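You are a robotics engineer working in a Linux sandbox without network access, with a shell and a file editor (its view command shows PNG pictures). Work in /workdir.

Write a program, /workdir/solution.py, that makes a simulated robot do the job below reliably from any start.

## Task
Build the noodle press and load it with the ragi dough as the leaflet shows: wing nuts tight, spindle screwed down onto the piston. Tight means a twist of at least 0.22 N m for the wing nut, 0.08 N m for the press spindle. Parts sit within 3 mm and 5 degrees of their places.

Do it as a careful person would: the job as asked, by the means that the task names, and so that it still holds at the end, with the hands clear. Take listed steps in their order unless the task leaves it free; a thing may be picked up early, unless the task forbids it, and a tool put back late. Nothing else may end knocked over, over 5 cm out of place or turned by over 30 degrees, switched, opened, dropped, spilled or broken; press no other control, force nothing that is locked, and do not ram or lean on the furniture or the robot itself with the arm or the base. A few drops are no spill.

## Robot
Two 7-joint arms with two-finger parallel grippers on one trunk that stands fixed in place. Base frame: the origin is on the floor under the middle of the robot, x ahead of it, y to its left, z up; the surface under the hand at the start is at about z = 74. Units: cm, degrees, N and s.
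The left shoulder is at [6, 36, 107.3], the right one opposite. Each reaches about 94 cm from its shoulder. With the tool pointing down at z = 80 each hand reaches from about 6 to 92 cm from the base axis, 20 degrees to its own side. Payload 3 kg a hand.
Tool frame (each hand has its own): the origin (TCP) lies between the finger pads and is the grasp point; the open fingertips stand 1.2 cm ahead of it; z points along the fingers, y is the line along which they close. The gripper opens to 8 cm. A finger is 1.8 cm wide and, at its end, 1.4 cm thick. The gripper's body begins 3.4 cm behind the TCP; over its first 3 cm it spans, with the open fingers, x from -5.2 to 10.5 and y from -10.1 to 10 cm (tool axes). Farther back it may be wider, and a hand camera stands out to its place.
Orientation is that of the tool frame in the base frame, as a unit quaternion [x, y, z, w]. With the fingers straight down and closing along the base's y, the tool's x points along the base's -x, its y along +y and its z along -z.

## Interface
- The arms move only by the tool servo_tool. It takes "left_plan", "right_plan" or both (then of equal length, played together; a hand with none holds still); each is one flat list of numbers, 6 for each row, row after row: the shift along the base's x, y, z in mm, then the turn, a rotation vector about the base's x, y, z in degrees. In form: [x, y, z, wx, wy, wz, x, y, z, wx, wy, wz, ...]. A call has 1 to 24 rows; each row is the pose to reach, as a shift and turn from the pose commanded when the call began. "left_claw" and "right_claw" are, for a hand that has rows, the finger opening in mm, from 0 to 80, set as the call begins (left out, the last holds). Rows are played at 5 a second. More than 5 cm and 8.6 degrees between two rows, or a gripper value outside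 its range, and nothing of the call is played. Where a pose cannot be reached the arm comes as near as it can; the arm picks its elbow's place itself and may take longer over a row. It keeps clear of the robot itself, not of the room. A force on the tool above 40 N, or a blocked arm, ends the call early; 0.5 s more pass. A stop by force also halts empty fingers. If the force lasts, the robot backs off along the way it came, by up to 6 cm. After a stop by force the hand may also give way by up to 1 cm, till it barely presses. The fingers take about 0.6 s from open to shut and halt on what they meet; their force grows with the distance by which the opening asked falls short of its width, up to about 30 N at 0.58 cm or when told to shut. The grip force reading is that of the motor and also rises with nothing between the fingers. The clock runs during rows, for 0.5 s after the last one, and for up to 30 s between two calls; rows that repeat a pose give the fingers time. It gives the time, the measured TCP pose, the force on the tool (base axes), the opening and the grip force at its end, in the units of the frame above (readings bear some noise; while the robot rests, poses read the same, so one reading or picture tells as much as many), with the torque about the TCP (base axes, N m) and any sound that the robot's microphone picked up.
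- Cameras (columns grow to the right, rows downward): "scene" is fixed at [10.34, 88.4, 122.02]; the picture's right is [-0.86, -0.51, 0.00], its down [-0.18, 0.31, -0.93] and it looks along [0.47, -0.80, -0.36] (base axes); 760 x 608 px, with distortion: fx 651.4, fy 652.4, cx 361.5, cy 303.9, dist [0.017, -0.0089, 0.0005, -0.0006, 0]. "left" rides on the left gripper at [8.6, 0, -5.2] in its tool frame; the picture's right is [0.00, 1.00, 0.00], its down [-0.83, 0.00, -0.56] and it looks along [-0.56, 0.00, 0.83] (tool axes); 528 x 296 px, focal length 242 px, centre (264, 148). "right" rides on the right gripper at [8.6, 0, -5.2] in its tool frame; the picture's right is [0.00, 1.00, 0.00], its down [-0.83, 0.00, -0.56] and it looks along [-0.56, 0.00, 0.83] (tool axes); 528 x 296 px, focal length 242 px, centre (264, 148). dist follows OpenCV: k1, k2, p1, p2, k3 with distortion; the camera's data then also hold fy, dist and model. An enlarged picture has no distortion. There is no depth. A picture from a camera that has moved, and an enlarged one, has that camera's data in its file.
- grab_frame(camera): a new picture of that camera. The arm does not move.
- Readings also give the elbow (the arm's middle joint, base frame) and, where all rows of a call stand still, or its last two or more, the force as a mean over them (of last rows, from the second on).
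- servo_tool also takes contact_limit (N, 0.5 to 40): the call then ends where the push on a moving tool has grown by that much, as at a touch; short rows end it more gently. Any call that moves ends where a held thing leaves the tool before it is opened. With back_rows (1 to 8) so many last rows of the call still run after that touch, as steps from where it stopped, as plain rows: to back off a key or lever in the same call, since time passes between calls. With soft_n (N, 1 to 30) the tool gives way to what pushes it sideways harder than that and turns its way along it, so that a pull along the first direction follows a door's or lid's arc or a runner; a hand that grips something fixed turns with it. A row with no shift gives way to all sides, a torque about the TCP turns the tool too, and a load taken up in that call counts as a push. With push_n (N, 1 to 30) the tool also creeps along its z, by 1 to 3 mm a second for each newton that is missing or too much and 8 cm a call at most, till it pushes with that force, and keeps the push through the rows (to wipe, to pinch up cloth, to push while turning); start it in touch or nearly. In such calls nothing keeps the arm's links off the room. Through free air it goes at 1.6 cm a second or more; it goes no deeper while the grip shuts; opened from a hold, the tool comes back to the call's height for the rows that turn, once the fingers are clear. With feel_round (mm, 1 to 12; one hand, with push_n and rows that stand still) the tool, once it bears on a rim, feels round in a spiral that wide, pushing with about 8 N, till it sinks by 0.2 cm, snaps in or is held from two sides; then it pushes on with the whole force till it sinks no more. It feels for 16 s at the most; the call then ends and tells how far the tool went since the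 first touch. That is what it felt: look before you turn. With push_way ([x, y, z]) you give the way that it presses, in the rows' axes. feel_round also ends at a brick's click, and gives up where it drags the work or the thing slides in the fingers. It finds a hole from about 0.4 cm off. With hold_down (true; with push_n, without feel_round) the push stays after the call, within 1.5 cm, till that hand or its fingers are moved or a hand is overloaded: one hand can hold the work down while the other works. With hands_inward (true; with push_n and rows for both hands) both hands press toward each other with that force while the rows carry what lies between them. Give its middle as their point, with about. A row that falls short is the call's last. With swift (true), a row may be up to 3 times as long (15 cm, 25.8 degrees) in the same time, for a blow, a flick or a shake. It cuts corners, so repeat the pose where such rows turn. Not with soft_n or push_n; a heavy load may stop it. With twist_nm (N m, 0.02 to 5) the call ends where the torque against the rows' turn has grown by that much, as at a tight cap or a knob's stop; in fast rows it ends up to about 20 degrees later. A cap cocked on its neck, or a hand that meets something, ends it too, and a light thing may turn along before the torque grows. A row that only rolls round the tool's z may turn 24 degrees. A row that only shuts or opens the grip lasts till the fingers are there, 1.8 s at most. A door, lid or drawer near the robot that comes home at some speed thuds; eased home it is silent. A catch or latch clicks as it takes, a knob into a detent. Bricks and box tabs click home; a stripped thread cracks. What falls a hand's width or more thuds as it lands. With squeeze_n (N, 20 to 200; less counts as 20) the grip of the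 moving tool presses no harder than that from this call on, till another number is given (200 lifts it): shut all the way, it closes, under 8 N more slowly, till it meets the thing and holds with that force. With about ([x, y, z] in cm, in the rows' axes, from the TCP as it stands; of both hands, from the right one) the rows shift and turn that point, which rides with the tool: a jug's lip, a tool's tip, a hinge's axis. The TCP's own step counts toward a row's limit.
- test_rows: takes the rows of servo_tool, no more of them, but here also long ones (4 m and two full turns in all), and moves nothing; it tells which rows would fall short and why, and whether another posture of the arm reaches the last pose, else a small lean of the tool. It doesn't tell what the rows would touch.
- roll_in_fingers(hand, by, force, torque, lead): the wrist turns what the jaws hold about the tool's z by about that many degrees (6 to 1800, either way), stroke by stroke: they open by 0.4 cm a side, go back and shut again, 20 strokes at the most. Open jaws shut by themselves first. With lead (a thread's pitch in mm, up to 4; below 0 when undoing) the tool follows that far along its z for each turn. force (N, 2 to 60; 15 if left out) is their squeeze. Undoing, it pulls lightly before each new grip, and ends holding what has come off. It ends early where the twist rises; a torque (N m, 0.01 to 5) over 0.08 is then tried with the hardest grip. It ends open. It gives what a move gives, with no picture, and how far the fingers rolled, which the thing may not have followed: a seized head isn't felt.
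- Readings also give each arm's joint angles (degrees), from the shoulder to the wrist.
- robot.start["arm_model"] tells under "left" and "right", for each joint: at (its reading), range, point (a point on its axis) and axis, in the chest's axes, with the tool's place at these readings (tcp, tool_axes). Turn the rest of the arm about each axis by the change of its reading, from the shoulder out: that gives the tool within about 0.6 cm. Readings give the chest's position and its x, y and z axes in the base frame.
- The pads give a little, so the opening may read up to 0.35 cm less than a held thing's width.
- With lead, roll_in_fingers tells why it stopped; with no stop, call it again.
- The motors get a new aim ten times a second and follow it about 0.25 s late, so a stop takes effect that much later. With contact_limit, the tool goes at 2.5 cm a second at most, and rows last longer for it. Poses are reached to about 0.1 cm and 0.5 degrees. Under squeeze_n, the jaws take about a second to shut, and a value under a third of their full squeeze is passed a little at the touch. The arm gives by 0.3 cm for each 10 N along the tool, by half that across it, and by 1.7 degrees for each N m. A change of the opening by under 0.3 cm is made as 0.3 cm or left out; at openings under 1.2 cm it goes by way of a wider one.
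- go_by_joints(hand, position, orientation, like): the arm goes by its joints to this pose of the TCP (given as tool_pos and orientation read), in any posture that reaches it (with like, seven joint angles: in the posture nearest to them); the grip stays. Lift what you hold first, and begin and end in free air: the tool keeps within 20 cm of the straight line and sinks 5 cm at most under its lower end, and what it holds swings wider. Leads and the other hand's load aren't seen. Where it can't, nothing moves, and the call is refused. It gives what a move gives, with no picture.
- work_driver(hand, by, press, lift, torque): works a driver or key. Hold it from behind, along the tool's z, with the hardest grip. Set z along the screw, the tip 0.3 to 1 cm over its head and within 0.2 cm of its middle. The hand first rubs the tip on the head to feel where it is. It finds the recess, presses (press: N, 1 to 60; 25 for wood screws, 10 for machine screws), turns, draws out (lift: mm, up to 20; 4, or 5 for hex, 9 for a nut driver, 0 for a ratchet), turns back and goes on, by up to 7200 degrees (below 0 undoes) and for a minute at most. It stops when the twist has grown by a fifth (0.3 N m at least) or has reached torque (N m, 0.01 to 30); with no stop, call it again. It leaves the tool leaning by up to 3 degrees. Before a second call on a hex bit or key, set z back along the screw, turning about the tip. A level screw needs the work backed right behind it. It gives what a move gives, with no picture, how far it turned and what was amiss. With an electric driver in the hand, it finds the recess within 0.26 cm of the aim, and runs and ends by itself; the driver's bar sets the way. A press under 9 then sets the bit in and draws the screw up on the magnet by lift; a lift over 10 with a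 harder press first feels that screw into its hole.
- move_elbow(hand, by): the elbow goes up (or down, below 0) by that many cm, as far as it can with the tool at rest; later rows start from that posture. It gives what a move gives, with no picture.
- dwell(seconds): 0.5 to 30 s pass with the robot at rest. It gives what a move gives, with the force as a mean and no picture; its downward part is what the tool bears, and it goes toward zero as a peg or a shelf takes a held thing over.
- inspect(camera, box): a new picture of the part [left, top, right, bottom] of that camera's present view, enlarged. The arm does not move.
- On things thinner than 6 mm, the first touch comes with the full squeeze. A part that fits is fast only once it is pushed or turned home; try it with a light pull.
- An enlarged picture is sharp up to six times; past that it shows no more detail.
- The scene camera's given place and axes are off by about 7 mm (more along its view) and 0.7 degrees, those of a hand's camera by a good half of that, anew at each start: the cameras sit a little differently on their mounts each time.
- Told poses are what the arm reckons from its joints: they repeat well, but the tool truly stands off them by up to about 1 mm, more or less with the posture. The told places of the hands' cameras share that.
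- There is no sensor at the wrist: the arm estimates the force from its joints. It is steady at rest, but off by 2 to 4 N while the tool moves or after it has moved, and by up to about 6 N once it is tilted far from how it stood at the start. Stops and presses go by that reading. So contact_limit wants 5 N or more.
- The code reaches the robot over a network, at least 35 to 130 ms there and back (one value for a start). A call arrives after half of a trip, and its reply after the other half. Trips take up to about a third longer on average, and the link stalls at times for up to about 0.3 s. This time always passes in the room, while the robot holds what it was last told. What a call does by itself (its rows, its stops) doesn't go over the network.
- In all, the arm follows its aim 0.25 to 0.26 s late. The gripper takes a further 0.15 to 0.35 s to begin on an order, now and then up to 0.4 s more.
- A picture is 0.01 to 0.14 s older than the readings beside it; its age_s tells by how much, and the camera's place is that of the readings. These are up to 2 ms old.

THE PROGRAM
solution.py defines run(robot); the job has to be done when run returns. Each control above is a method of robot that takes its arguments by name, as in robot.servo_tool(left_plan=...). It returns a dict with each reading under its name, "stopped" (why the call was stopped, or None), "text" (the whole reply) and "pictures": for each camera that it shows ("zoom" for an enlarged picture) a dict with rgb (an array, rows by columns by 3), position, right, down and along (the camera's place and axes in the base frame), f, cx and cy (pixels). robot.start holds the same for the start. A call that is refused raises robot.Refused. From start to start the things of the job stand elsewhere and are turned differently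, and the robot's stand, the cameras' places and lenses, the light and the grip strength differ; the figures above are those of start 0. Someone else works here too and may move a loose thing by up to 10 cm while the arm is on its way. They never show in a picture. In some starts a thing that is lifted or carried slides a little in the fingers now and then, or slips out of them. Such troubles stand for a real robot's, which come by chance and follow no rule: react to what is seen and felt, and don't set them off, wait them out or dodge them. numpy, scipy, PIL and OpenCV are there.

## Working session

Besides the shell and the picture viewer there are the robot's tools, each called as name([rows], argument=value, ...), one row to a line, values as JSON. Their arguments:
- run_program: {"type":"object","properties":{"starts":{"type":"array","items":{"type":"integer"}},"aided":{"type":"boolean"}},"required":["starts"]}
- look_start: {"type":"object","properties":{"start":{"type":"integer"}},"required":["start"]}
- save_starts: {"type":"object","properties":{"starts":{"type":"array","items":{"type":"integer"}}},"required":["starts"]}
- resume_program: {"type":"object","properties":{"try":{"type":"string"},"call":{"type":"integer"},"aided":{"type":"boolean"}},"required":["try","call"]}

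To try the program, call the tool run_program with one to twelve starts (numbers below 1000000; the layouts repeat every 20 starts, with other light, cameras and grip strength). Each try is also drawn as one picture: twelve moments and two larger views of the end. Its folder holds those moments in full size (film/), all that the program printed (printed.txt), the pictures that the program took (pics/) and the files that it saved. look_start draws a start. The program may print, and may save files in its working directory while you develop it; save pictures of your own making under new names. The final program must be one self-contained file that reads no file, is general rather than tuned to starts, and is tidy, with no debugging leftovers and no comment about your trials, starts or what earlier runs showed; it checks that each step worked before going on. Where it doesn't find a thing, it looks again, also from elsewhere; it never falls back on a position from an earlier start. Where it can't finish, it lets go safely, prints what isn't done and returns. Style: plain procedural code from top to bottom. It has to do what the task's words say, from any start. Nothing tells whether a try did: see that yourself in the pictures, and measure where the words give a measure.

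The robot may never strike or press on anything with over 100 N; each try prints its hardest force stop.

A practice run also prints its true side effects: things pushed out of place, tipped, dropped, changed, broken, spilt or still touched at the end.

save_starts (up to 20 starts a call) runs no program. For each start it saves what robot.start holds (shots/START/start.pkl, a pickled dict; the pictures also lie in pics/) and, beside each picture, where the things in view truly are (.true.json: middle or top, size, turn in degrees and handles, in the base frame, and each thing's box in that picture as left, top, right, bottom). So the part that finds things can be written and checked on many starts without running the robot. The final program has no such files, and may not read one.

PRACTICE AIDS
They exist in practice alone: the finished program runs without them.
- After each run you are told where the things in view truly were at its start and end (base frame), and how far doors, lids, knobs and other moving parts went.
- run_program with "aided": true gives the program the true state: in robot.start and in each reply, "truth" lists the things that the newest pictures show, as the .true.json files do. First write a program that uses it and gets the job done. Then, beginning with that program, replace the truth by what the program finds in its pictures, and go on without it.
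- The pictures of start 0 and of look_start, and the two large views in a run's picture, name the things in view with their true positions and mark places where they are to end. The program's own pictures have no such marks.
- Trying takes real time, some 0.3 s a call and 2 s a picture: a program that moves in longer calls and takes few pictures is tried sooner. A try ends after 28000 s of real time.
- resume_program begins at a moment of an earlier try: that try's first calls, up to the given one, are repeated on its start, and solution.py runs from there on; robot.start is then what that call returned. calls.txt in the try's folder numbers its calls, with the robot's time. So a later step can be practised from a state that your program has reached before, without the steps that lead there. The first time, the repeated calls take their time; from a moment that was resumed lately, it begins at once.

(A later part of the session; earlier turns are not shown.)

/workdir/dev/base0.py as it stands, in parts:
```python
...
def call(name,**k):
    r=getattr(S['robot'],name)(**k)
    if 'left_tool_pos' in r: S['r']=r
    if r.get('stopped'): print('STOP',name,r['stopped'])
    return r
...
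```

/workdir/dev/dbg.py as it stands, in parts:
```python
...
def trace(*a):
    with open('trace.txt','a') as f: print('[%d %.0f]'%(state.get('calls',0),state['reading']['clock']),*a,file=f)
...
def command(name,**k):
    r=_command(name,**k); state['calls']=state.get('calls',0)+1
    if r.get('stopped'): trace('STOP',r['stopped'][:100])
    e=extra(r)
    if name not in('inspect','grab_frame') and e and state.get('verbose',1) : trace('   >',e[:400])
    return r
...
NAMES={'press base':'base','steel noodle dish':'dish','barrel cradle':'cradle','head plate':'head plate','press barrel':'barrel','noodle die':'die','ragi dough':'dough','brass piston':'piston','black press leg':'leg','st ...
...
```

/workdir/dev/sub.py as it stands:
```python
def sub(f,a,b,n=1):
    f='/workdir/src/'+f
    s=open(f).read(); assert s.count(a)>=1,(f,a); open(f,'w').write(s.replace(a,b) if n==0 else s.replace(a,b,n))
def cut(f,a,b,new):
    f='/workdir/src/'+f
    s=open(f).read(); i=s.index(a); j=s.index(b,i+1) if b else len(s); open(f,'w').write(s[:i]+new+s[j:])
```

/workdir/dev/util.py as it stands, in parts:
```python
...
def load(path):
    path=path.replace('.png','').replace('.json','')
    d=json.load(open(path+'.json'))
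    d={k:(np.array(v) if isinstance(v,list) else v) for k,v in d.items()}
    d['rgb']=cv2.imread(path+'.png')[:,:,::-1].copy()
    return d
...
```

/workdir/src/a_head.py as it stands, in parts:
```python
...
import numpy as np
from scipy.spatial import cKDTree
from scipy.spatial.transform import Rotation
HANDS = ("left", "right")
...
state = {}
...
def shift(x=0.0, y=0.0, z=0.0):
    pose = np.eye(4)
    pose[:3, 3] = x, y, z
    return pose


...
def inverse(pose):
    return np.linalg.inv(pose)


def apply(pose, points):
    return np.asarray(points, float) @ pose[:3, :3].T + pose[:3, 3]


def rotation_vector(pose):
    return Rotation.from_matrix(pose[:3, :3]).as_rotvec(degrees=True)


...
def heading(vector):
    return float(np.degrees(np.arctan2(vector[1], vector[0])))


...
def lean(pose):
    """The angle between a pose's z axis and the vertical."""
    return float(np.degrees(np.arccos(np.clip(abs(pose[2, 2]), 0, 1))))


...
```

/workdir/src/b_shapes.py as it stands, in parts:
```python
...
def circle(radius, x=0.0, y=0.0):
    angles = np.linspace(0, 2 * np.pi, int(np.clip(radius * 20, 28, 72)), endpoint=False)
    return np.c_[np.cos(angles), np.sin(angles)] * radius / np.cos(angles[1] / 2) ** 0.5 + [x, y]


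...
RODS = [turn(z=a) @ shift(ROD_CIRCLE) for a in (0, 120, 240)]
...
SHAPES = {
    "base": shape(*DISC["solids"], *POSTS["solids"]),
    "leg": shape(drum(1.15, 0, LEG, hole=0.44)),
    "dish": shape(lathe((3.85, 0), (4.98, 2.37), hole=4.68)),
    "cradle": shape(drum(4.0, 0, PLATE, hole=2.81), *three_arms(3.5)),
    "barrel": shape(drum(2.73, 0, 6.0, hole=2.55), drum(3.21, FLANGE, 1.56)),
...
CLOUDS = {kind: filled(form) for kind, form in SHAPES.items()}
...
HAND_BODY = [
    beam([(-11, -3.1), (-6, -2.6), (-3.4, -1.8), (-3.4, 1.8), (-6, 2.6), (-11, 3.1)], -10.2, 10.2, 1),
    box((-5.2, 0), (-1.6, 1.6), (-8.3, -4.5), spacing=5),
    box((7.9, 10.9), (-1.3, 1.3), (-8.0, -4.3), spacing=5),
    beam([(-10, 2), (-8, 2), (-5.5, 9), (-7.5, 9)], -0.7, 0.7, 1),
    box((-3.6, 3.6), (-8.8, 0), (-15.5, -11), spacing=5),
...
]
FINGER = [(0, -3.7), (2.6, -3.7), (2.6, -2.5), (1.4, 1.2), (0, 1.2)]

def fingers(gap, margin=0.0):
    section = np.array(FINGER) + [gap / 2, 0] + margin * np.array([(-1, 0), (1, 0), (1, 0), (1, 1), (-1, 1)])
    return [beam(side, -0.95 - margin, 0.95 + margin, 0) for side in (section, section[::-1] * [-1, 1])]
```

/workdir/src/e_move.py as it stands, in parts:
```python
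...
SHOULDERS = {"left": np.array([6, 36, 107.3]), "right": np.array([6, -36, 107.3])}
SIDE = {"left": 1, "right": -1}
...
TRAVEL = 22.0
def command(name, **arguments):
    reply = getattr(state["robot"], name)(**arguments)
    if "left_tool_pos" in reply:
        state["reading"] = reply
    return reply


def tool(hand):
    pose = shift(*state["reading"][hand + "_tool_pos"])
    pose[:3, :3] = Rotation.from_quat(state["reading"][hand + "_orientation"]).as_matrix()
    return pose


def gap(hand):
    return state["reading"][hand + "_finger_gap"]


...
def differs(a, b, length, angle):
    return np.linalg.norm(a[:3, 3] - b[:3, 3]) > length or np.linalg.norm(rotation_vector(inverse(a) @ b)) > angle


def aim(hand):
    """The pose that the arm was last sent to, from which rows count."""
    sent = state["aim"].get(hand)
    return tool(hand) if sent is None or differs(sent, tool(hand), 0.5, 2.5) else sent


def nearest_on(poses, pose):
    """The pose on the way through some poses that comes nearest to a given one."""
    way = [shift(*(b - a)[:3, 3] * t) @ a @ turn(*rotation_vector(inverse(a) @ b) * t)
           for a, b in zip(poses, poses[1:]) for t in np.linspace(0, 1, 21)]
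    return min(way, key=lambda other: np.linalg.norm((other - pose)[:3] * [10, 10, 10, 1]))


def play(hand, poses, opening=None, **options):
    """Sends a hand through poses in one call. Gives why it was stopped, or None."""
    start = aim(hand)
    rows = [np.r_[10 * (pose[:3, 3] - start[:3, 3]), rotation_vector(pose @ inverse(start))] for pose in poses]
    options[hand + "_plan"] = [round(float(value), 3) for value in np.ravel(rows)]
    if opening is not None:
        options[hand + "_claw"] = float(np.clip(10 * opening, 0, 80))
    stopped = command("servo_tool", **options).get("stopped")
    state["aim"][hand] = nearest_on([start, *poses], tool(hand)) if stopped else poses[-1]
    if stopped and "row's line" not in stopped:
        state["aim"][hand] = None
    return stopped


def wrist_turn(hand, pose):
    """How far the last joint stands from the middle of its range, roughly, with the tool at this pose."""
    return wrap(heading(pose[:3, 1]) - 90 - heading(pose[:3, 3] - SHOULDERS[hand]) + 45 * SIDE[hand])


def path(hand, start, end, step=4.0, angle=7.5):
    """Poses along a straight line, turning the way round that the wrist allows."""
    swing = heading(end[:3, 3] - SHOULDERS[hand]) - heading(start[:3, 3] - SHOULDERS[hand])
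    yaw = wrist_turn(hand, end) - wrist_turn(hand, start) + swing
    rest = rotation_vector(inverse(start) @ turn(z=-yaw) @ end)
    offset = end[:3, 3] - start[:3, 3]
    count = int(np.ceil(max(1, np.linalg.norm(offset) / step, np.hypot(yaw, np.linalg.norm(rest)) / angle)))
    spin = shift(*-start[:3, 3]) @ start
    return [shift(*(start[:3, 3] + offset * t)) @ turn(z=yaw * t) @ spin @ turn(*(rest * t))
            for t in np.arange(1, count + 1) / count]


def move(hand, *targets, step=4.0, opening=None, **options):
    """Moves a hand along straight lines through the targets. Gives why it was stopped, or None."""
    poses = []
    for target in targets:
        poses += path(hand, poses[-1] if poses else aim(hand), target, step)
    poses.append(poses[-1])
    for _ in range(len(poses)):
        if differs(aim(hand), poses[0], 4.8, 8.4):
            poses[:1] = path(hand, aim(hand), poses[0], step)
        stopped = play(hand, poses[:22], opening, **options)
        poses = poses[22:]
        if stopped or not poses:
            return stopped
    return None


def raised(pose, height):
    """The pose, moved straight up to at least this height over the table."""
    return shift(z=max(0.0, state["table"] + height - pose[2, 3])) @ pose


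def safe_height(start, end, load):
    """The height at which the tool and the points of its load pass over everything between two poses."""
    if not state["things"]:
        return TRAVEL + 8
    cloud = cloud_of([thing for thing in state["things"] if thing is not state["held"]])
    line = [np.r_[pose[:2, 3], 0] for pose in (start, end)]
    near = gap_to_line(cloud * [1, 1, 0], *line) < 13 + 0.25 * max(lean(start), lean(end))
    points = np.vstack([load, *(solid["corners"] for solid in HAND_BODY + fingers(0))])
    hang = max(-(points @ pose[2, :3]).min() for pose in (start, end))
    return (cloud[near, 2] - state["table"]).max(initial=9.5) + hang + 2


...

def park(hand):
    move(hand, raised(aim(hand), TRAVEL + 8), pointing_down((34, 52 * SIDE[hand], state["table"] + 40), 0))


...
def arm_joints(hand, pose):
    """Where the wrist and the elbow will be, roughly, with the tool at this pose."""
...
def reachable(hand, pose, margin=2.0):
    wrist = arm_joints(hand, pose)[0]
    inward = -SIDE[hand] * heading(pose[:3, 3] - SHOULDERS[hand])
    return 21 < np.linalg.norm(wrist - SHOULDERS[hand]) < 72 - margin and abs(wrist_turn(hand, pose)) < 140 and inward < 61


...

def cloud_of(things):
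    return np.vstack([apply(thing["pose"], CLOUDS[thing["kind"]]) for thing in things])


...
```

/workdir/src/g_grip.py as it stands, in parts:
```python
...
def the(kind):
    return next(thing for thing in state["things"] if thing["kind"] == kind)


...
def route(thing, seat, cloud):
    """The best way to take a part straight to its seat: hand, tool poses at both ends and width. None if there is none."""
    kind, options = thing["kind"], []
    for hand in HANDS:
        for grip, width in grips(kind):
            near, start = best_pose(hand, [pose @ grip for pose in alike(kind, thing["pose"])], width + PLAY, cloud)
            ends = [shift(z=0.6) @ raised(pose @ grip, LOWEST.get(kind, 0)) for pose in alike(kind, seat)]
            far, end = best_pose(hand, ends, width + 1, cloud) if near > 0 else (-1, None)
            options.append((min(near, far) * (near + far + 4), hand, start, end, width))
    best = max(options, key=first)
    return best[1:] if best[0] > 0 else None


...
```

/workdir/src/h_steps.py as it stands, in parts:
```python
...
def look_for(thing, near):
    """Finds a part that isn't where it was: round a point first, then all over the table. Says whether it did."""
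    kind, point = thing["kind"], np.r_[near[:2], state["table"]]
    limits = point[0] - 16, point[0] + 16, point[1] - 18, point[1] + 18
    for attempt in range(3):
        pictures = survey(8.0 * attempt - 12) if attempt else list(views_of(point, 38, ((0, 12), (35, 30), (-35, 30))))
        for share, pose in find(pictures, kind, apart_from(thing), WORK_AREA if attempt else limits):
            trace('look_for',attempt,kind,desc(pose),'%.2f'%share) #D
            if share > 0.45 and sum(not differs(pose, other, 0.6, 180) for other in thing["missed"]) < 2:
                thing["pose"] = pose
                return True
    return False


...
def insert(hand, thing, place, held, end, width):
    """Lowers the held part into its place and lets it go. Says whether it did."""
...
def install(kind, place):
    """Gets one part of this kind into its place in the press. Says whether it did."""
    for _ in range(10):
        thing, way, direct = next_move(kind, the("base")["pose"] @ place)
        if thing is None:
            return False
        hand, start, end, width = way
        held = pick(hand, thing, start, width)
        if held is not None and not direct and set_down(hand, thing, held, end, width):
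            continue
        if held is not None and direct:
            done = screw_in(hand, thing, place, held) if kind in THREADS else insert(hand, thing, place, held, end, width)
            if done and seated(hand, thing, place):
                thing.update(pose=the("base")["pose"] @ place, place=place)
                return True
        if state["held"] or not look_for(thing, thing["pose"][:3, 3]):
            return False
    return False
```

```bash
cd /workdir && python - <<'E'
import sys; sys.path.insert(0,'dev')
from sub import *
sub('a_head.py','from scipy.spatial import cKDTree','from scipy.ndimage import grey_erosion, maximum_filter1d, uniform_filter1d\nfrom scipy.spatial import cKDTree')
cut('e_move.py','def play(','def wrist_turn','''def plan_of(hand, poses):
    start = aim(hand)
    rows = [np.r_[10 * (pose[:3, 3] - start[:3, 3]), rotation_vector(pose @ inverse(start))] for pose in poses]
    return {hand + "_plan": [round(float(value), 3) for value in np.ravel(rows)]}


def play(hand, poses, opening=None, **options):
    """Sends a hand through poses in one call. Gives why it was stopped, or None."""
    start = aim(hand)
    if opening is not None:
        options[hand + "_claw"] = float(np.clip(10 * opening, 0, 80))
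    stopped = command("servo_tool", **plan_of(hand, poses), **options).get("stopped")
    state["aim"][hand] = nearest_on([start, *poses], tool(hand)) if stopped else poses[-1]
    if stopped and "row's line" not in stopped:
        state["aim"][hand] = None
    return stopped


''')
cut('e_move.py','def move(','def raised','''def path_through(hand, targets, step, angle=7.5):
    poses = [aim(hand)]
    for target in targets:
        poses += path(hand, poses[-1], target, step, angle)
    return poses[1:]


def move(hand, *targets, step=4.0, opening=None, **options):
    """Moves a hand along straight lines through the targets. Gives why it was stopped, or None."""
    poses = path_through(hand, [*targets, targets[-1]], step)
    for begin in range(0, len(poses), 22):
        rows = poses[begin:begin + 22]
        if differs(aim(hand), rows[0], 4.8, 8.4):
            rows[:1] = path(hand, aim(hand), rows[0], step=4.5, angle=8.2)
        stopped = play(hand, rows, opening, **options) if len(rows) <= 24 else "out of reach"
        if stopped:
            return stopped
    return "out of reach" if differs(tool(hand), targets[-1], 0.8, 4) else None


''')
cut('e_move.py','def safe_height','def park','''def clear_height(pose, points, margin, floor):
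    """The height over the table at which the tool has these points of its own clear above all that is near them."""
    cloud, points = state["cloud"], apply(pose, points)
    middle = (points.min(0) + points.max(0))[:2] / 2
    near = np.linalg.norm(cloud[:, :2] - middle, axis=1) < np.linalg.norm(points[:, :2] - middle, axis=1).max() + margin
    return (cloud[near, 2] - state["table"] + 1.7).max(initial=floor) + pose[2, 3] - points[:, 2].min()


def way_round(hand, start, end, radius):
    """Level places from one pose to another that keep a load of this radius over bare table where they can."""
    ends = np.array([start[:2, 3], end[:2, 3]])
    low, high = np.minimum(state["room"][0], ends.min(0)) - 4, np.maximum(state["room"][1], ends.max(0)) + 4
    grid = np.stack(np.meshgrid(*(np.arange(a, b + 2, 2.0) for a, b in zip(low, high)), indexing="ij"), -1)
    reach = np.linalg.norm(grid - SHOULDERS[hand][:2], axis=2)
    toll = (np.clip(radius + 3 - cKDTree(state["cloud"][:, :2]).query(grid)[0], 0, 4)
            + 3 * np.clip(radius + 12 - np.linalg.norm(grid - the("base")["pose"][:2, 3], axis=2), 0, None)
            + 5 * np.maximum(0, np.maximum(state["room"][0] - grid, grid - state["room"][1]).max(2))
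            + 20 * np.maximum(0, np.maximum(29 - reach, reach - 73)))
    cell, goal = (tuple(np.round((point - low) / 2).astype(int)) for point in ends)
    steps = 2 * np.hypot(*np.mgrid[-1:2, -1:2])
    total = np.full(toll.shape, np.inf)
    total[goal] = 0
    for _ in range(2 * sum(toll.shape)):
        total = np.minimum(total, grey_erosion(total, structure=-steps, mode="constant", cval=np.inf) + toll)
    total, places = np.pad(total, 1, constant_values=np.inf), [ends[0]]
    while cell != goal:
        around = total[cell[0]:cell[0] + 3, cell[1]:cell[1] + 3] + np.where(steps, steps, np.inf)
        cell = tuple(np.add(cell, np.unravel_index(around.argmin(), (3, 3))) - 1)
        places.append(grid[cell])
    return uniform_filter1d(np.array([*places, ends[1]]), 3, axis=0, mode="nearest")


def take_over(hand):
    """Makes this the working hand, with the other one out of its way."""
    if state["working"] != hand:
        park(HANDS[hand == "left"])
        state["working"] = hand


def travel(hand, target, opening=None, load=None):
    """Goes up, across and down to a pose. A load is carried low and round other things. Gives why it stopped, or None."""
    take_over(hand)
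    state["cloud"] = cloud_of([thing for thing in state["things"] if thing is not state["held"]])
    start, tips = aim(hand), np.vstack([solid["corners"] for solid in fingers(gap(hand))])
    poses = [start, *path(hand, start, target)]
    if load is not None:
        places = way_round(hand, start, target, np.linalg.norm(apply(start, load)[:, :2] - start[:2, 3], axis=1).max())
        poses = [start, *path(hand, start, target, least=len(places))]
        along = [np.interp(np.linspace(0, 1, len(poses)), np.linspace(0, 1, len(places)), line) for line in places.T]
        poses = [shift(*(place - pose[:2, 3])) @ pose for place, pose in zip(np.transpose(along), poses)]
    below, floor = (tips, 9.5) if load is None else (np.vstack([tips, load]), 2.6)
    heights = [max(clear_height(pose, below, 2, floor), clear_height(pose, HAND_CORNERS, 1 + lean(pose) / 5, floor))
               for pose in poses] if state["things"] else [TRAVEL + 8] * len(poses)
    heights = maximum_filter1d(heights, 3 if load is not None else 2 * len(poses))
    poses = [shift(z=state["table"] + height - pose[2, 3]) @ pose if load is not None else raised(pose, height)
             for pose, height in zip(poses, heights)]
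    stopped = move(hand, *poses, step=4.2 if load is None else 3.0, opening=opening)
    if not stopped and state["reading"][hand + "_elbow"][2] < arm_joints(hand, aim(hand))[1][2] - 2:
        trace('elbow',state["reading"][hand + "_elbow"],arm_joints(hand, aim(hand))[1]) #D
        command("move_elbow", hand=hand, by=15)
    return move(hand, target, step=3.0) if stopped in (None, "out of reach") else stopped


''')
sub('e_move.py','def path(hand, start, end, step=4.0, angle=7.5):','def path(hand, start, end, step=4.0, angle=7.5, least=1):')
sub('e_move.py','np.ceil(max(1, np.linalg','np.ceil(max(least, np.linalg')
sub('e_move.py','''    if "left_tool_pos" in reply:
        state["reading"] = reply''','''    state["reading"] = {**state["reading"], **reply}''')
sub('e_move.py','''    inward = -SIDE[hand] * heading(pose[:3, 3] - SHOULDERS[hand])
    return 21 < np.linalg.norm(wrist - SHOULDERS[hand]) < 72 - margin and abs(wrist_turn(hand, pose)) < 140 and inward < 61''',
'''    if any(hand == other and not differs(pose, far, 3, 25) for other, far in state["beyond"]):
        return False
    return 21 < np.linalg.norm(wrist - SHOULDERS[hand]) < 72 - margin and abs(wrist_turn(hand, pose)) < 140


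def confirmed(hand, *poses):
    """Asks the robot whether a hand gets to these poses in turn, from above. One that it doesn't is remembered."""
    take_over(hand)
    targets = [raised(aim(hand), 12)]
    for pose in poses:
        targets += [raised(pose, 12), pose, raised(pose, 12)]
        if "fall short" in command("test_rows", **plan_of(hand, path_through(hand, targets, 200, 90)))["text"]:
            state["beyond"].append((hand, pose))
            return False
    return True''')
sub('e_move.py','''def cloud_of(things):
    return np.vstack([apply(thing["pose"], CLOUDS[thing["kind"]]) for thing in things])''','''def cloud_of(things):
    return np.vstack([np.zeros((0, 3)), *(apply(thing["pose"], CLOUDS[thing["kind"]]) for thing in things)])''')
sub('b_shapes.py','FINGER = [','HAND_CORNERS = np.vstack([solid["corners"] for solid in HAND_BODY])\nFINGER = [')
sub('f_survey.py','aim={},','aim={}, beyond=[],')
sub('h_steps.py','''        hand, start, end, width = way
''','''        hand, start, end, width = way
        if not confirmed(hand, start, end):
            continue
''')
sub('g_grip.py','''            ends = [shift(z=0.6) @ raised(''','''            ends = [shift(z=0.6) @ raised(''')
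sub('h_steps.py','''    limits = point[0] - 16, point[0] + 16, point[1] - 18, point[1] + 18
''','''    low, high = state["room"] + np.array([[-8], [10]])
    whole = low[0], high[0], low[1], high[1]
    limits = max(low[0], point[0] - 16), min(high[0], point[0] + 16), max(low[1], point[1] - 18), min(high[1], point[1] + 18)
''')
sub('h_steps.py','WORK_AREA if attempt else limits','whole if attempt else limits')
E
python - <<'E'
import re
s=open('/workdir/dev/dbg.py').read()
s=s.replace("if name not in('inspect','grab_frame') and e and state.get('verbose',1) : trace('   >',e[:400])","if name not in('inspect','grab_frame') and e and 'every row is' not in e: trace('   >',name,e[:200])")
s+='''
_look_for=look_for
def look_for(thing,near):
    r=_look_for(thing,near)
    trace('LOOKED',thing['kind'],r,'near',near,'est',apply(thing['pose'],SHAPES[thing['kind']]['middle']),'%.0f'%lean(thing['pose']),[(t['centre'],t.get('tilt')) for t in state.get('truth',[]) if NAMES.get(t.get('name'))==thing['kind']])
    return r
'''
open('/workdir/dev/dbg.py','w').write(s)
E
cat > dev/t13.py <<'E'
exec(open('/workdir/dev/lib.py').read())
state.update(pickle.load(open('runs/026_start7/known.pkl','rb'))); state['beyond']=[]
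im=np.full((700,1100,3),255,np.uint8)
def px(p): return (int(700-p[1]*8),int(780-p[0]*8))
for p in cloud_of(state['things']): cv2.circle(im,px(p),1,(120,120,120),-1)
base=the('base')['pose']
for i,t in enumerate(state['things']):
    if t['kind'] in('leg','sleeve','wing nut','die'):
        state['cloud']=cloud_of([u for u in state['things'] if u is not t])
        t0=time.time(); w=way_round('left' if t['pose'][1,3]>-10 else 'right',t['pose'],base@RODS[i%3],1.2); print(len(w),time.time()-t0)
        cv2.polylines(im,[np.array([px(p) for p in w])],False,(0,0,255),1)
cv2.imwrite('/tmp/m1.png',im)
E
python dev/t13.py
```

```text
21 0.007914066314697266
19 0.007375001907348633
19 0.007514476776123047
27 0.007754325866699219
26 0.007431745529174805
16 0.007394552230834961
25 0.00745391845703125
8 0.0075681209564208984
12 0.0075225830078125
23 0.007580757141113281
```

View /tmp/m1.png

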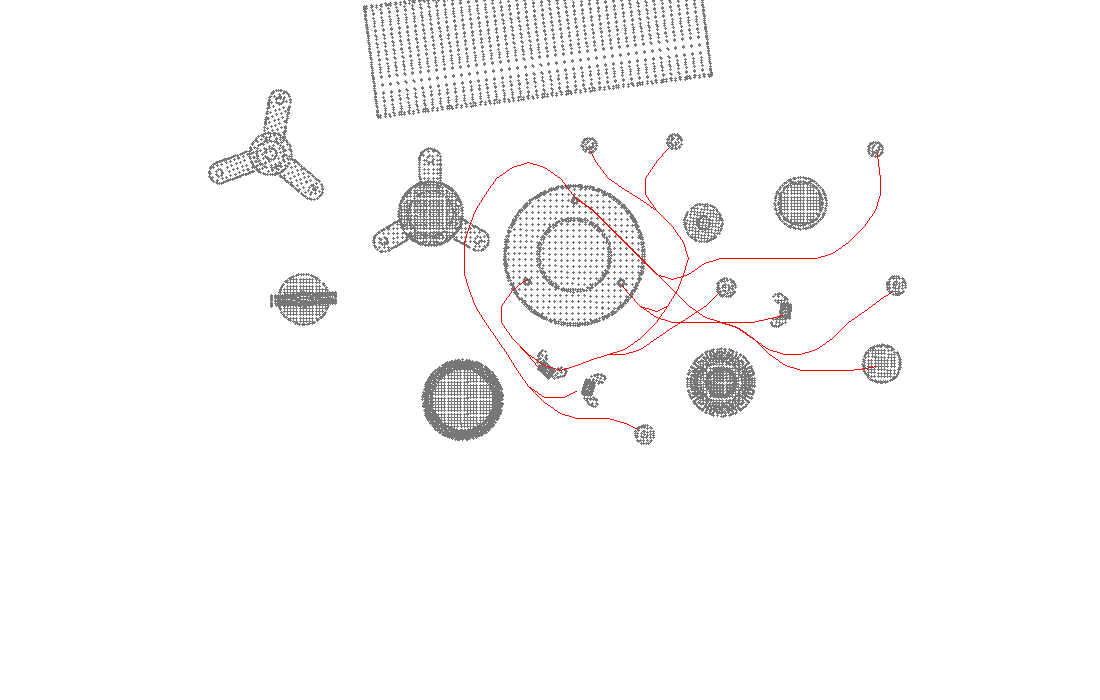

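```bash
cd /workdir && wc -l src/*.py && cat src/a_head.py src/b_shapes.py
```

```text
   79 src/a_head.py
  198 src/b_shapes.py
  213 src/c_fit.py
  179 src/d_find.py
  269 src/e_move.py
   83 src/f_survey.py
  142 src/g_grip.py
  371 src/h_steps.py
 1534 total
"""Builds the noodle press and loads it with the dough, in the order of the leaflet.

Lengths are in cm and angles in degrees. A pose is a 4 x 4 matrix in the robot's base frame.
Parts are found by fitting the edges of their known shapes to the hand cameras' pictures.
"""
from itertools import chain

import cv2
import numpy as np
from scipy.ndimage import grey_erosion, maximum_filter1d, uniform_filter1d
from scipy.spatial import cKDTree
from scipy.spatial.transform import Rotation

HANDS = ("left", "right")
UP = np.array([0.0, 0, 1])
state = {}


# ---------------------------------------------------------------- poses

def shift(x=0.0, y=0.0, z=0.0):
    pose = np.eye(4)
    pose[:3, 3] = x, y, z
    return pose


def turn(x=0.0, y=0.0, z=0.0):
    pose = np.eye(4)
    pose[:3, :3] = cv2.Rodrigues(np.radians([x, y, z]).astype(float))[0]
    return pose


def inverse(pose):
    return np.linalg.inv(pose)


def apply(pose, points):
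    return np.asarray(points, float) @ pose[:3, :3].T + pose[:3, 3]


def rotation_vector(pose):
    return Rotation.from_matrix(pose[:3, :3]).as_rotvec(degrees=True)


def unit(vectors):
    return vectors / (np.linalg.norm(vectors, axis=-1, keepdims=True) + 1e-12)


def heading(vector):
    return float(np.degrees(np.arctan2(vector[1], vector[0])))


def wrap(angle, period=360.0):
    return (angle + period / 2) % period - period / 2


def distance(a, b):
    """The level distance between the origins of two poses."""
    return float(np.linalg.norm(a[:2, 3] - b[:2, 3]))


def lean(pose):
    """The angle between a pose's z axis and the vertical."""
    return float(np.degrees(np.arccos(np.clip(abs(pose[2, 2]), 0, 1))))


def aligned(pose, axis):
    """The pose, turned about its origin the shortest way until its z axis, or the opposite, is this one."""
    axis = axis * np.sign(pose[:3, 2] @ axis)
    across = np.cross(pose[:3, 2], axis)
    angle = np.degrees(np.arcsin(min(1.0, np.linalg.norm(across))))
    return shift(*pose[:3, 3]) @ turn(*unit(across) * angle) @ shift(*-pose[:3, 3]) @ pose


def pointing_down(place, yaw, tilt=0.0):
    """A tool pose. The camera looks along the yaw; a positive tilt raises it."""
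    return shift(*place) @ turn(z=yaw) @ turn(y=tilt) @ np.diag([-1.0, 1, -1, 1])


# ---------------------------------------------------------------- shapes

def solid_of(outline, profile, holes=(), at=np.eye(4), creases=(0, -1), spacing=0.15):
    """A convex solid: an anticlockwise outline, scaled at each (height, scale) of a profile.

    It is kept as face planes and as points along its edges, each with the edge's direction, the
    normals of the two faces that meet there and whether it is a crease, which shows even where
    it is no outline. Holes are (x, y, radius) and count only as edges on the two end faces.
    """
    outline = np.asarray(outline, float)
    rings = [np.c_[outline * scale, np.full(len(outline), height)] for height, scale in profile]
    walls = [unit(np.cross(np.roll(low, -1, 0) - low, high - low)) for low, high in zip(rings, rings[1:])]
    up = np.tile([0.0, 0, 1], (len(outline), 1))
    runs = []
    for i, (ring, below, above) in enumerate(zip(rings, [-up, *walls], [*walls, up])):
        faces = (above, below) if i else (below, above)
        runs.append((ring, np.roll(ring, -1, 0), *faces, i in creases or i - len(rings) in creases))
    for low, high, wall in zip(rings, rings[1:], walls):
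        runs.append((low, high, np.roll(wall, 1, 0), wall, False))
    for x, y, radius in holes:
        rim = circle(radius, x, y)
        for (height, _), side in ((profile[0], -1), (profile[-1], 1)):
            ring, face = np.c_[rim, np.full(len(rim), height)], np.tile([0.0, 0, side], (len(rim), 1))
            runs.append((ring, np.roll(ring, -1, 0), face, face, True))
    edges = []
    for starts, ends, faces, others, crease in runs:
        counts = np.maximum(1, np.round(np.linalg.norm(ends - starts, axis=1) / spacing)).astype(int)
        which = np.repeat(np.arange(len(starts)), counts)
        parts = np.concatenate([(np.arange(count) + 0.5) / count for count in counts])[:, None]
        vectors = [v[which] @ at[:3, :3].T for v in (unit(ends - starts), faces, others)]
        edges.append(np.c_[apply(at, starts[which] + (ends - starts)[which] * parts), *vectors, np.full(len(which), crease)])
    planes = np.vstack([*(np.c_[wall, -(wall * ring).sum(1)] for wall, ring in zip(walls, rings)),
                        [0, 0, 1, -profile[-1][0]], [0, 0, -1, profile[0][0]]])
    return {"edges": np.vstack(edges), "planes": planes @ inverse(at), "corners": apply(at, np.vstack(rings))}


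def circle(radius, x=0.0, y=0.0):
    angles = np.linspace(0, 2 * np.pi, int(np.clip(radius * 20, 28, 72)), endpoint=False)
    return np.c_[np.cos(angles), np.sin(angles)] * radius / np.cos(angles[1] / 2) ** 0.5 + [x, y]


def lathe(*profile, hole=0.0, **more):
    """A round solid through the given (radius, height) points."""
    first = profile[0][0]
    return solid_of(circle(first), [(z, r / first) for r, z in profile], [(0, 0, hole)] if hole else (), **more)


def drum(radius, bottom, top, **more):
    return lathe((radius, bottom), (radius, top), **more)


def slab(outline, bottom, top, **more):
    return solid_of(outline, [(bottom, 1), (top, 1)], **more)


def box(xs, ys, zs, **more):
    return slab([(xs[0], ys[0]), (xs[1], ys[0]), (xs[1], ys[1]), (xs[0], ys[1])], *zs, **more)


def gap_to(solid, points):
    """How far the points lie outside a solid; below zero inside."""
    return (points @ solid["planes"][:, :3].T + solid["planes"][:, 3]).max(1)


def shape(*solids):
    """Joins solids, leaving out the edges that lie in or on another one of them."""
    edges = []
    for solid in solids:
        own = solid["edges"]
        inward = own[:, :3] - 0.03 * own[:, 6:9] + 0.03 * own[:, 9:12]
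        keep = np.ones(len(own), bool)
        for other in solids:
            if other is not solid:
                keep &= gap_to(other, inward) > 0
        edges.append(own[keep])
    corners = np.vstack([solid["corners"] for solid in solids])
    middle = (corners.min(0) + corners.max(0)) / 2
    return {"solids": solids, "edges": np.vstack(edges), "middle": middle,
            "radius": float(np.linalg.norm(corners - middle, axis=1).max())}


def three_arms(inner):
    angles = np.linspace(-np.pi / 2, np.pi / 2, 25)
    tip = np.c_[ROD_CIRCLE + 1.3 * np.cos(angles), 1.3 * np.sin(angles)]
    outline = np.vstack([[inner, -1.3], tip, [inner, 1.3]])
    return [slab(outline, 0, PLATE, holes=[(ROD_CIRCLE, 0, 0.44)], at=turn(z=a)) for a in (0, 120, 240)]


ROD_CIRCLE = 6.8
ROD_TOP = 15.92
BASE_TOP = 1.74
LEG = 5.5
SLEEVE = 6.2
PLATE = 0.8
FLANGE = 1.15
SPINDLE_BAR = 7.55
RODS = [turn(z=a) @ shift(ROD_CIRCLE) for a in (0, 120, 240)]
CRADLE = BASE_TOP + LEG
BARREL = CRADLE + PLATE - FLANGE
MOUTH = BARREL + 6.0
HEAD = CRADLE + PLATE + SLEEVE

# The steps of the leaflet: each part and its place in the frame of the press base.
STEPS = [
    ("dish", shift(z=BASE_TOP)),
    *[("leg", rod @ shift(z=BASE_TOP)) for rod in RODS],
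    ("cradle", shift(z=CRADLE)),
    ("barrel", shift(z=BARREL)),
    ("die", shift(z=BARREL + 0.3)),
    ("dough", shift(z=BARREL + 0.55)),
    ("piston", shift(z=BARREL + 3.6)),
    *[("sleeve", rod @ shift(z=CRADLE + PLATE)) for rod in RODS],
    ("head plate", shift(z=HEAD)),
    *[("wing nut", rod @ shift(z=HEAD + PLATE)) for rod in RODS],
    ("spindle", shift(z=BARREL + 6.8)),
]
FILLING = ("die", "dough", "piston")
# The height at which each part first meets the press, and the lowest to which the tool can follow it.
ENTRY = {"dish": 2.2, "barrel": CRADLE + PLATE, "spindle": HEAD + 2.0, **dict.fromkeys(FILLING, MOUTH),
         **dict.fromkeys(("leg", "cradle", "sleeve", "head plate", "wing nut"), ROD_TOP)}
LOWEST = {**dict.fromkeys(("leg", "cradle"), ROD_TOP - 3.0), **dict.fromkeys(FILLING, MOUTH + 1.35)}

WING = [(0.6, 0.35), (0.9, 0.35), (1.42, 0.48), (1.98, 1.3), (2.07, 1.55), (1.97, 2.05), (1.68, 2.19),
        (1.18, 1.97), (0.6, 0.96)]

DISC = shape(lathe((8.77, -0.04), (8.77, 1.47), (8.57, BASE_TOP), creases=()), drum(4.6, BASE_TOP, 2.18, hole=4.34))
POSTS = shape(*[lathe((0.4, BASE_TOP), (0.4, ROD_TOP - 1.05), (0.4, ROD_TOP - 0.17), (0.3, ROD_TOP),
                      at=rod, creases=(1, -1), spacing=0.25) for rod in RODS])
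SHAPES = {
    "base": shape(*DISC["solids"], *POSTS["solids"]),
    "leg": shape(drum(1.15, 0, LEG, hole=0.44)),
    "dish": shape(lathe((3.85, 0), (4.98, 2.37), hole=4.68)),
    "cradle": shape(drum(4.0, 0, PLATE, hole=2.81), *three_arms(3.5)),
    "barrel": shape(drum(2.73, 0, 6.0, hole=2.55), drum(3.21, FLANGE, 1.56)),
    "die": shape(drum(2.36, 0.07, 1.15, hole=2.21)),
    "dough": shape(lathe((1.7, 0), (1.92, 0.3), (1.92, 2.77), (1.65, 3.1), creases=())),
    "piston": shape(drum(2.34, 0.1, 0.92), drum(0.78, 0.92, 3.14)),
    "sleeve": shape(drum(0.9, 0, SLEEVE, hole=0.44)),
    "head plate": shape(drum(2.6, 0, PLATE), drum(1.7, PLATE, 2.0, hole=0.73), *three_arms(2.0)),
    "wing nut": shape(drum(0.88, 0, 1.12, hole=0.4),
                      *[slab(WING, -0.15, 0.15, at=turn(z=a) @ turn(x=90)) for a in (0, 180)]),
    "spindle": shape(drum(0.7, 0, 6.6, creases=()), drum(0.98, 6.6, 8.4),
                     drum(0.67, -4.0, 4.0, at=shift(z=SPINDLE_BAR) @ turn(y=90))),
    "saucer": shape(lathe((2.6, 0), (4.2, 0.7))),
    "pad": shape(drum(3.9, 0, 1.4)),
    "block": shape(drum(3.15, 0, 4.05)),
    "leaflet": shape(box((0, 0.3), (-21, 21), (0, 29.7), at=shift(z=0.2) @ turn(y=27.5), spacing=0.6)),
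}
PINCHED_DOUGH = shape(solid_of(circle(1.92) * [1, 0.89], [(0, 0.89), (0.3, 1), (2.77, 1), (3.1, 0.86)], creases=()))
BARREL_WALL = shape(*[box((2.57, 2.73), (-0.36, 0.36), (0, 6.0), at=turn(z=a), spacing=5) for a in range(0, 360, 15)])


def filled(form):
    """Points all over the surface of a shape."""
    corners = np.vstack([solid["corners"] for solid in form["solids"]])
    cell = float(np.clip(form["radius"] / 16, 0.4, 1.0))
    axes = [np.arange(low, high + cell, cell) for low, high in zip(corners.min(0), corners.max(0))]
    grid = np.stack(np.meshgrid(*axes), -1).reshape(-1, 3)
    points = [corners, form["edges"][:, :3]]
    for solid in form["solids"]:
        gaps = grid @ solid["planes"][:, :3].T + solid["planes"][:, 3]
        near = np.abs(gaps.max(1)) < cell / 2
        faces = solid["planes"][gaps[near].argmax(1), :3]
        flat = grid[near] - faces * gaps[near].max(1)[:, None]
        points.append(flat[gap_to(solid, flat) < 0.01])
    points = np.vstack(points)
    return points[np.unique(np.round(points / 0.3), axis=0, return_index=True)[1]]


CLOUDS = {kind: filled(form) for kind, form in SHAPES.items()}


def beam(section, low, high, axis):
    """A convex section, given in the other two axes in their turn, drawn out along the x or the y axis."""
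    frame = np.eye(4)
    frame[:3, :3] = np.roll(np.eye(3), -1 - axis, 1)
    return slab(section, low, high, at=frame, spacing=5)


# The gripper without its fingers, in the tool frame: body, side box, camera, stalk, flange and plug.
HAND_BODY = [
    beam([(-11, -3.1), (-6, -2.6), (-3.4, -1.8), (-3.4, 1.8), (-6, 2.6), (-11, 3.1)], -10.2, 10.2, 1),
    box((-5.2, 0), (-1.6, 1.6), (-8.3, -4.5), spacing=5),
    box((7.9, 10.9), (-1.3, 1.3), (-8.0, -4.3), spacing=5),
    beam([(-10, 2), (-8, 2), (-5.5, 9), (-7.5, 9)], -0.7, 0.7, 1),
    box((-3.6, 3.6), (-8.8, 0), (-15.5, -11), spacing=5),
    box((-2, 2), (0, 10.5), (-13, -8), spacing=5),
    drum(4.5, -22, -11, spacing=5),
]
HAND_CORNERS = np.vstack([solid["corners"] for solid in HAND_BODY])
FINGER = [(0, -3.7), (2.6, -3.7), (2.6, -2.5), (1.4, 1.2), (0, 1.2)]


def fingers(gap, margin=0.0):
    section = np.array(FINGER) + [gap / 2, 0] + margin * np.array([(-1, 0), (1, 0), (1, 0), (1, 1), (-1, 1)])
    return [beam(side, -0.95 - margin, 0.95 + margin, 0) for side in (section, section[::-1] * [-1, 1])]
```

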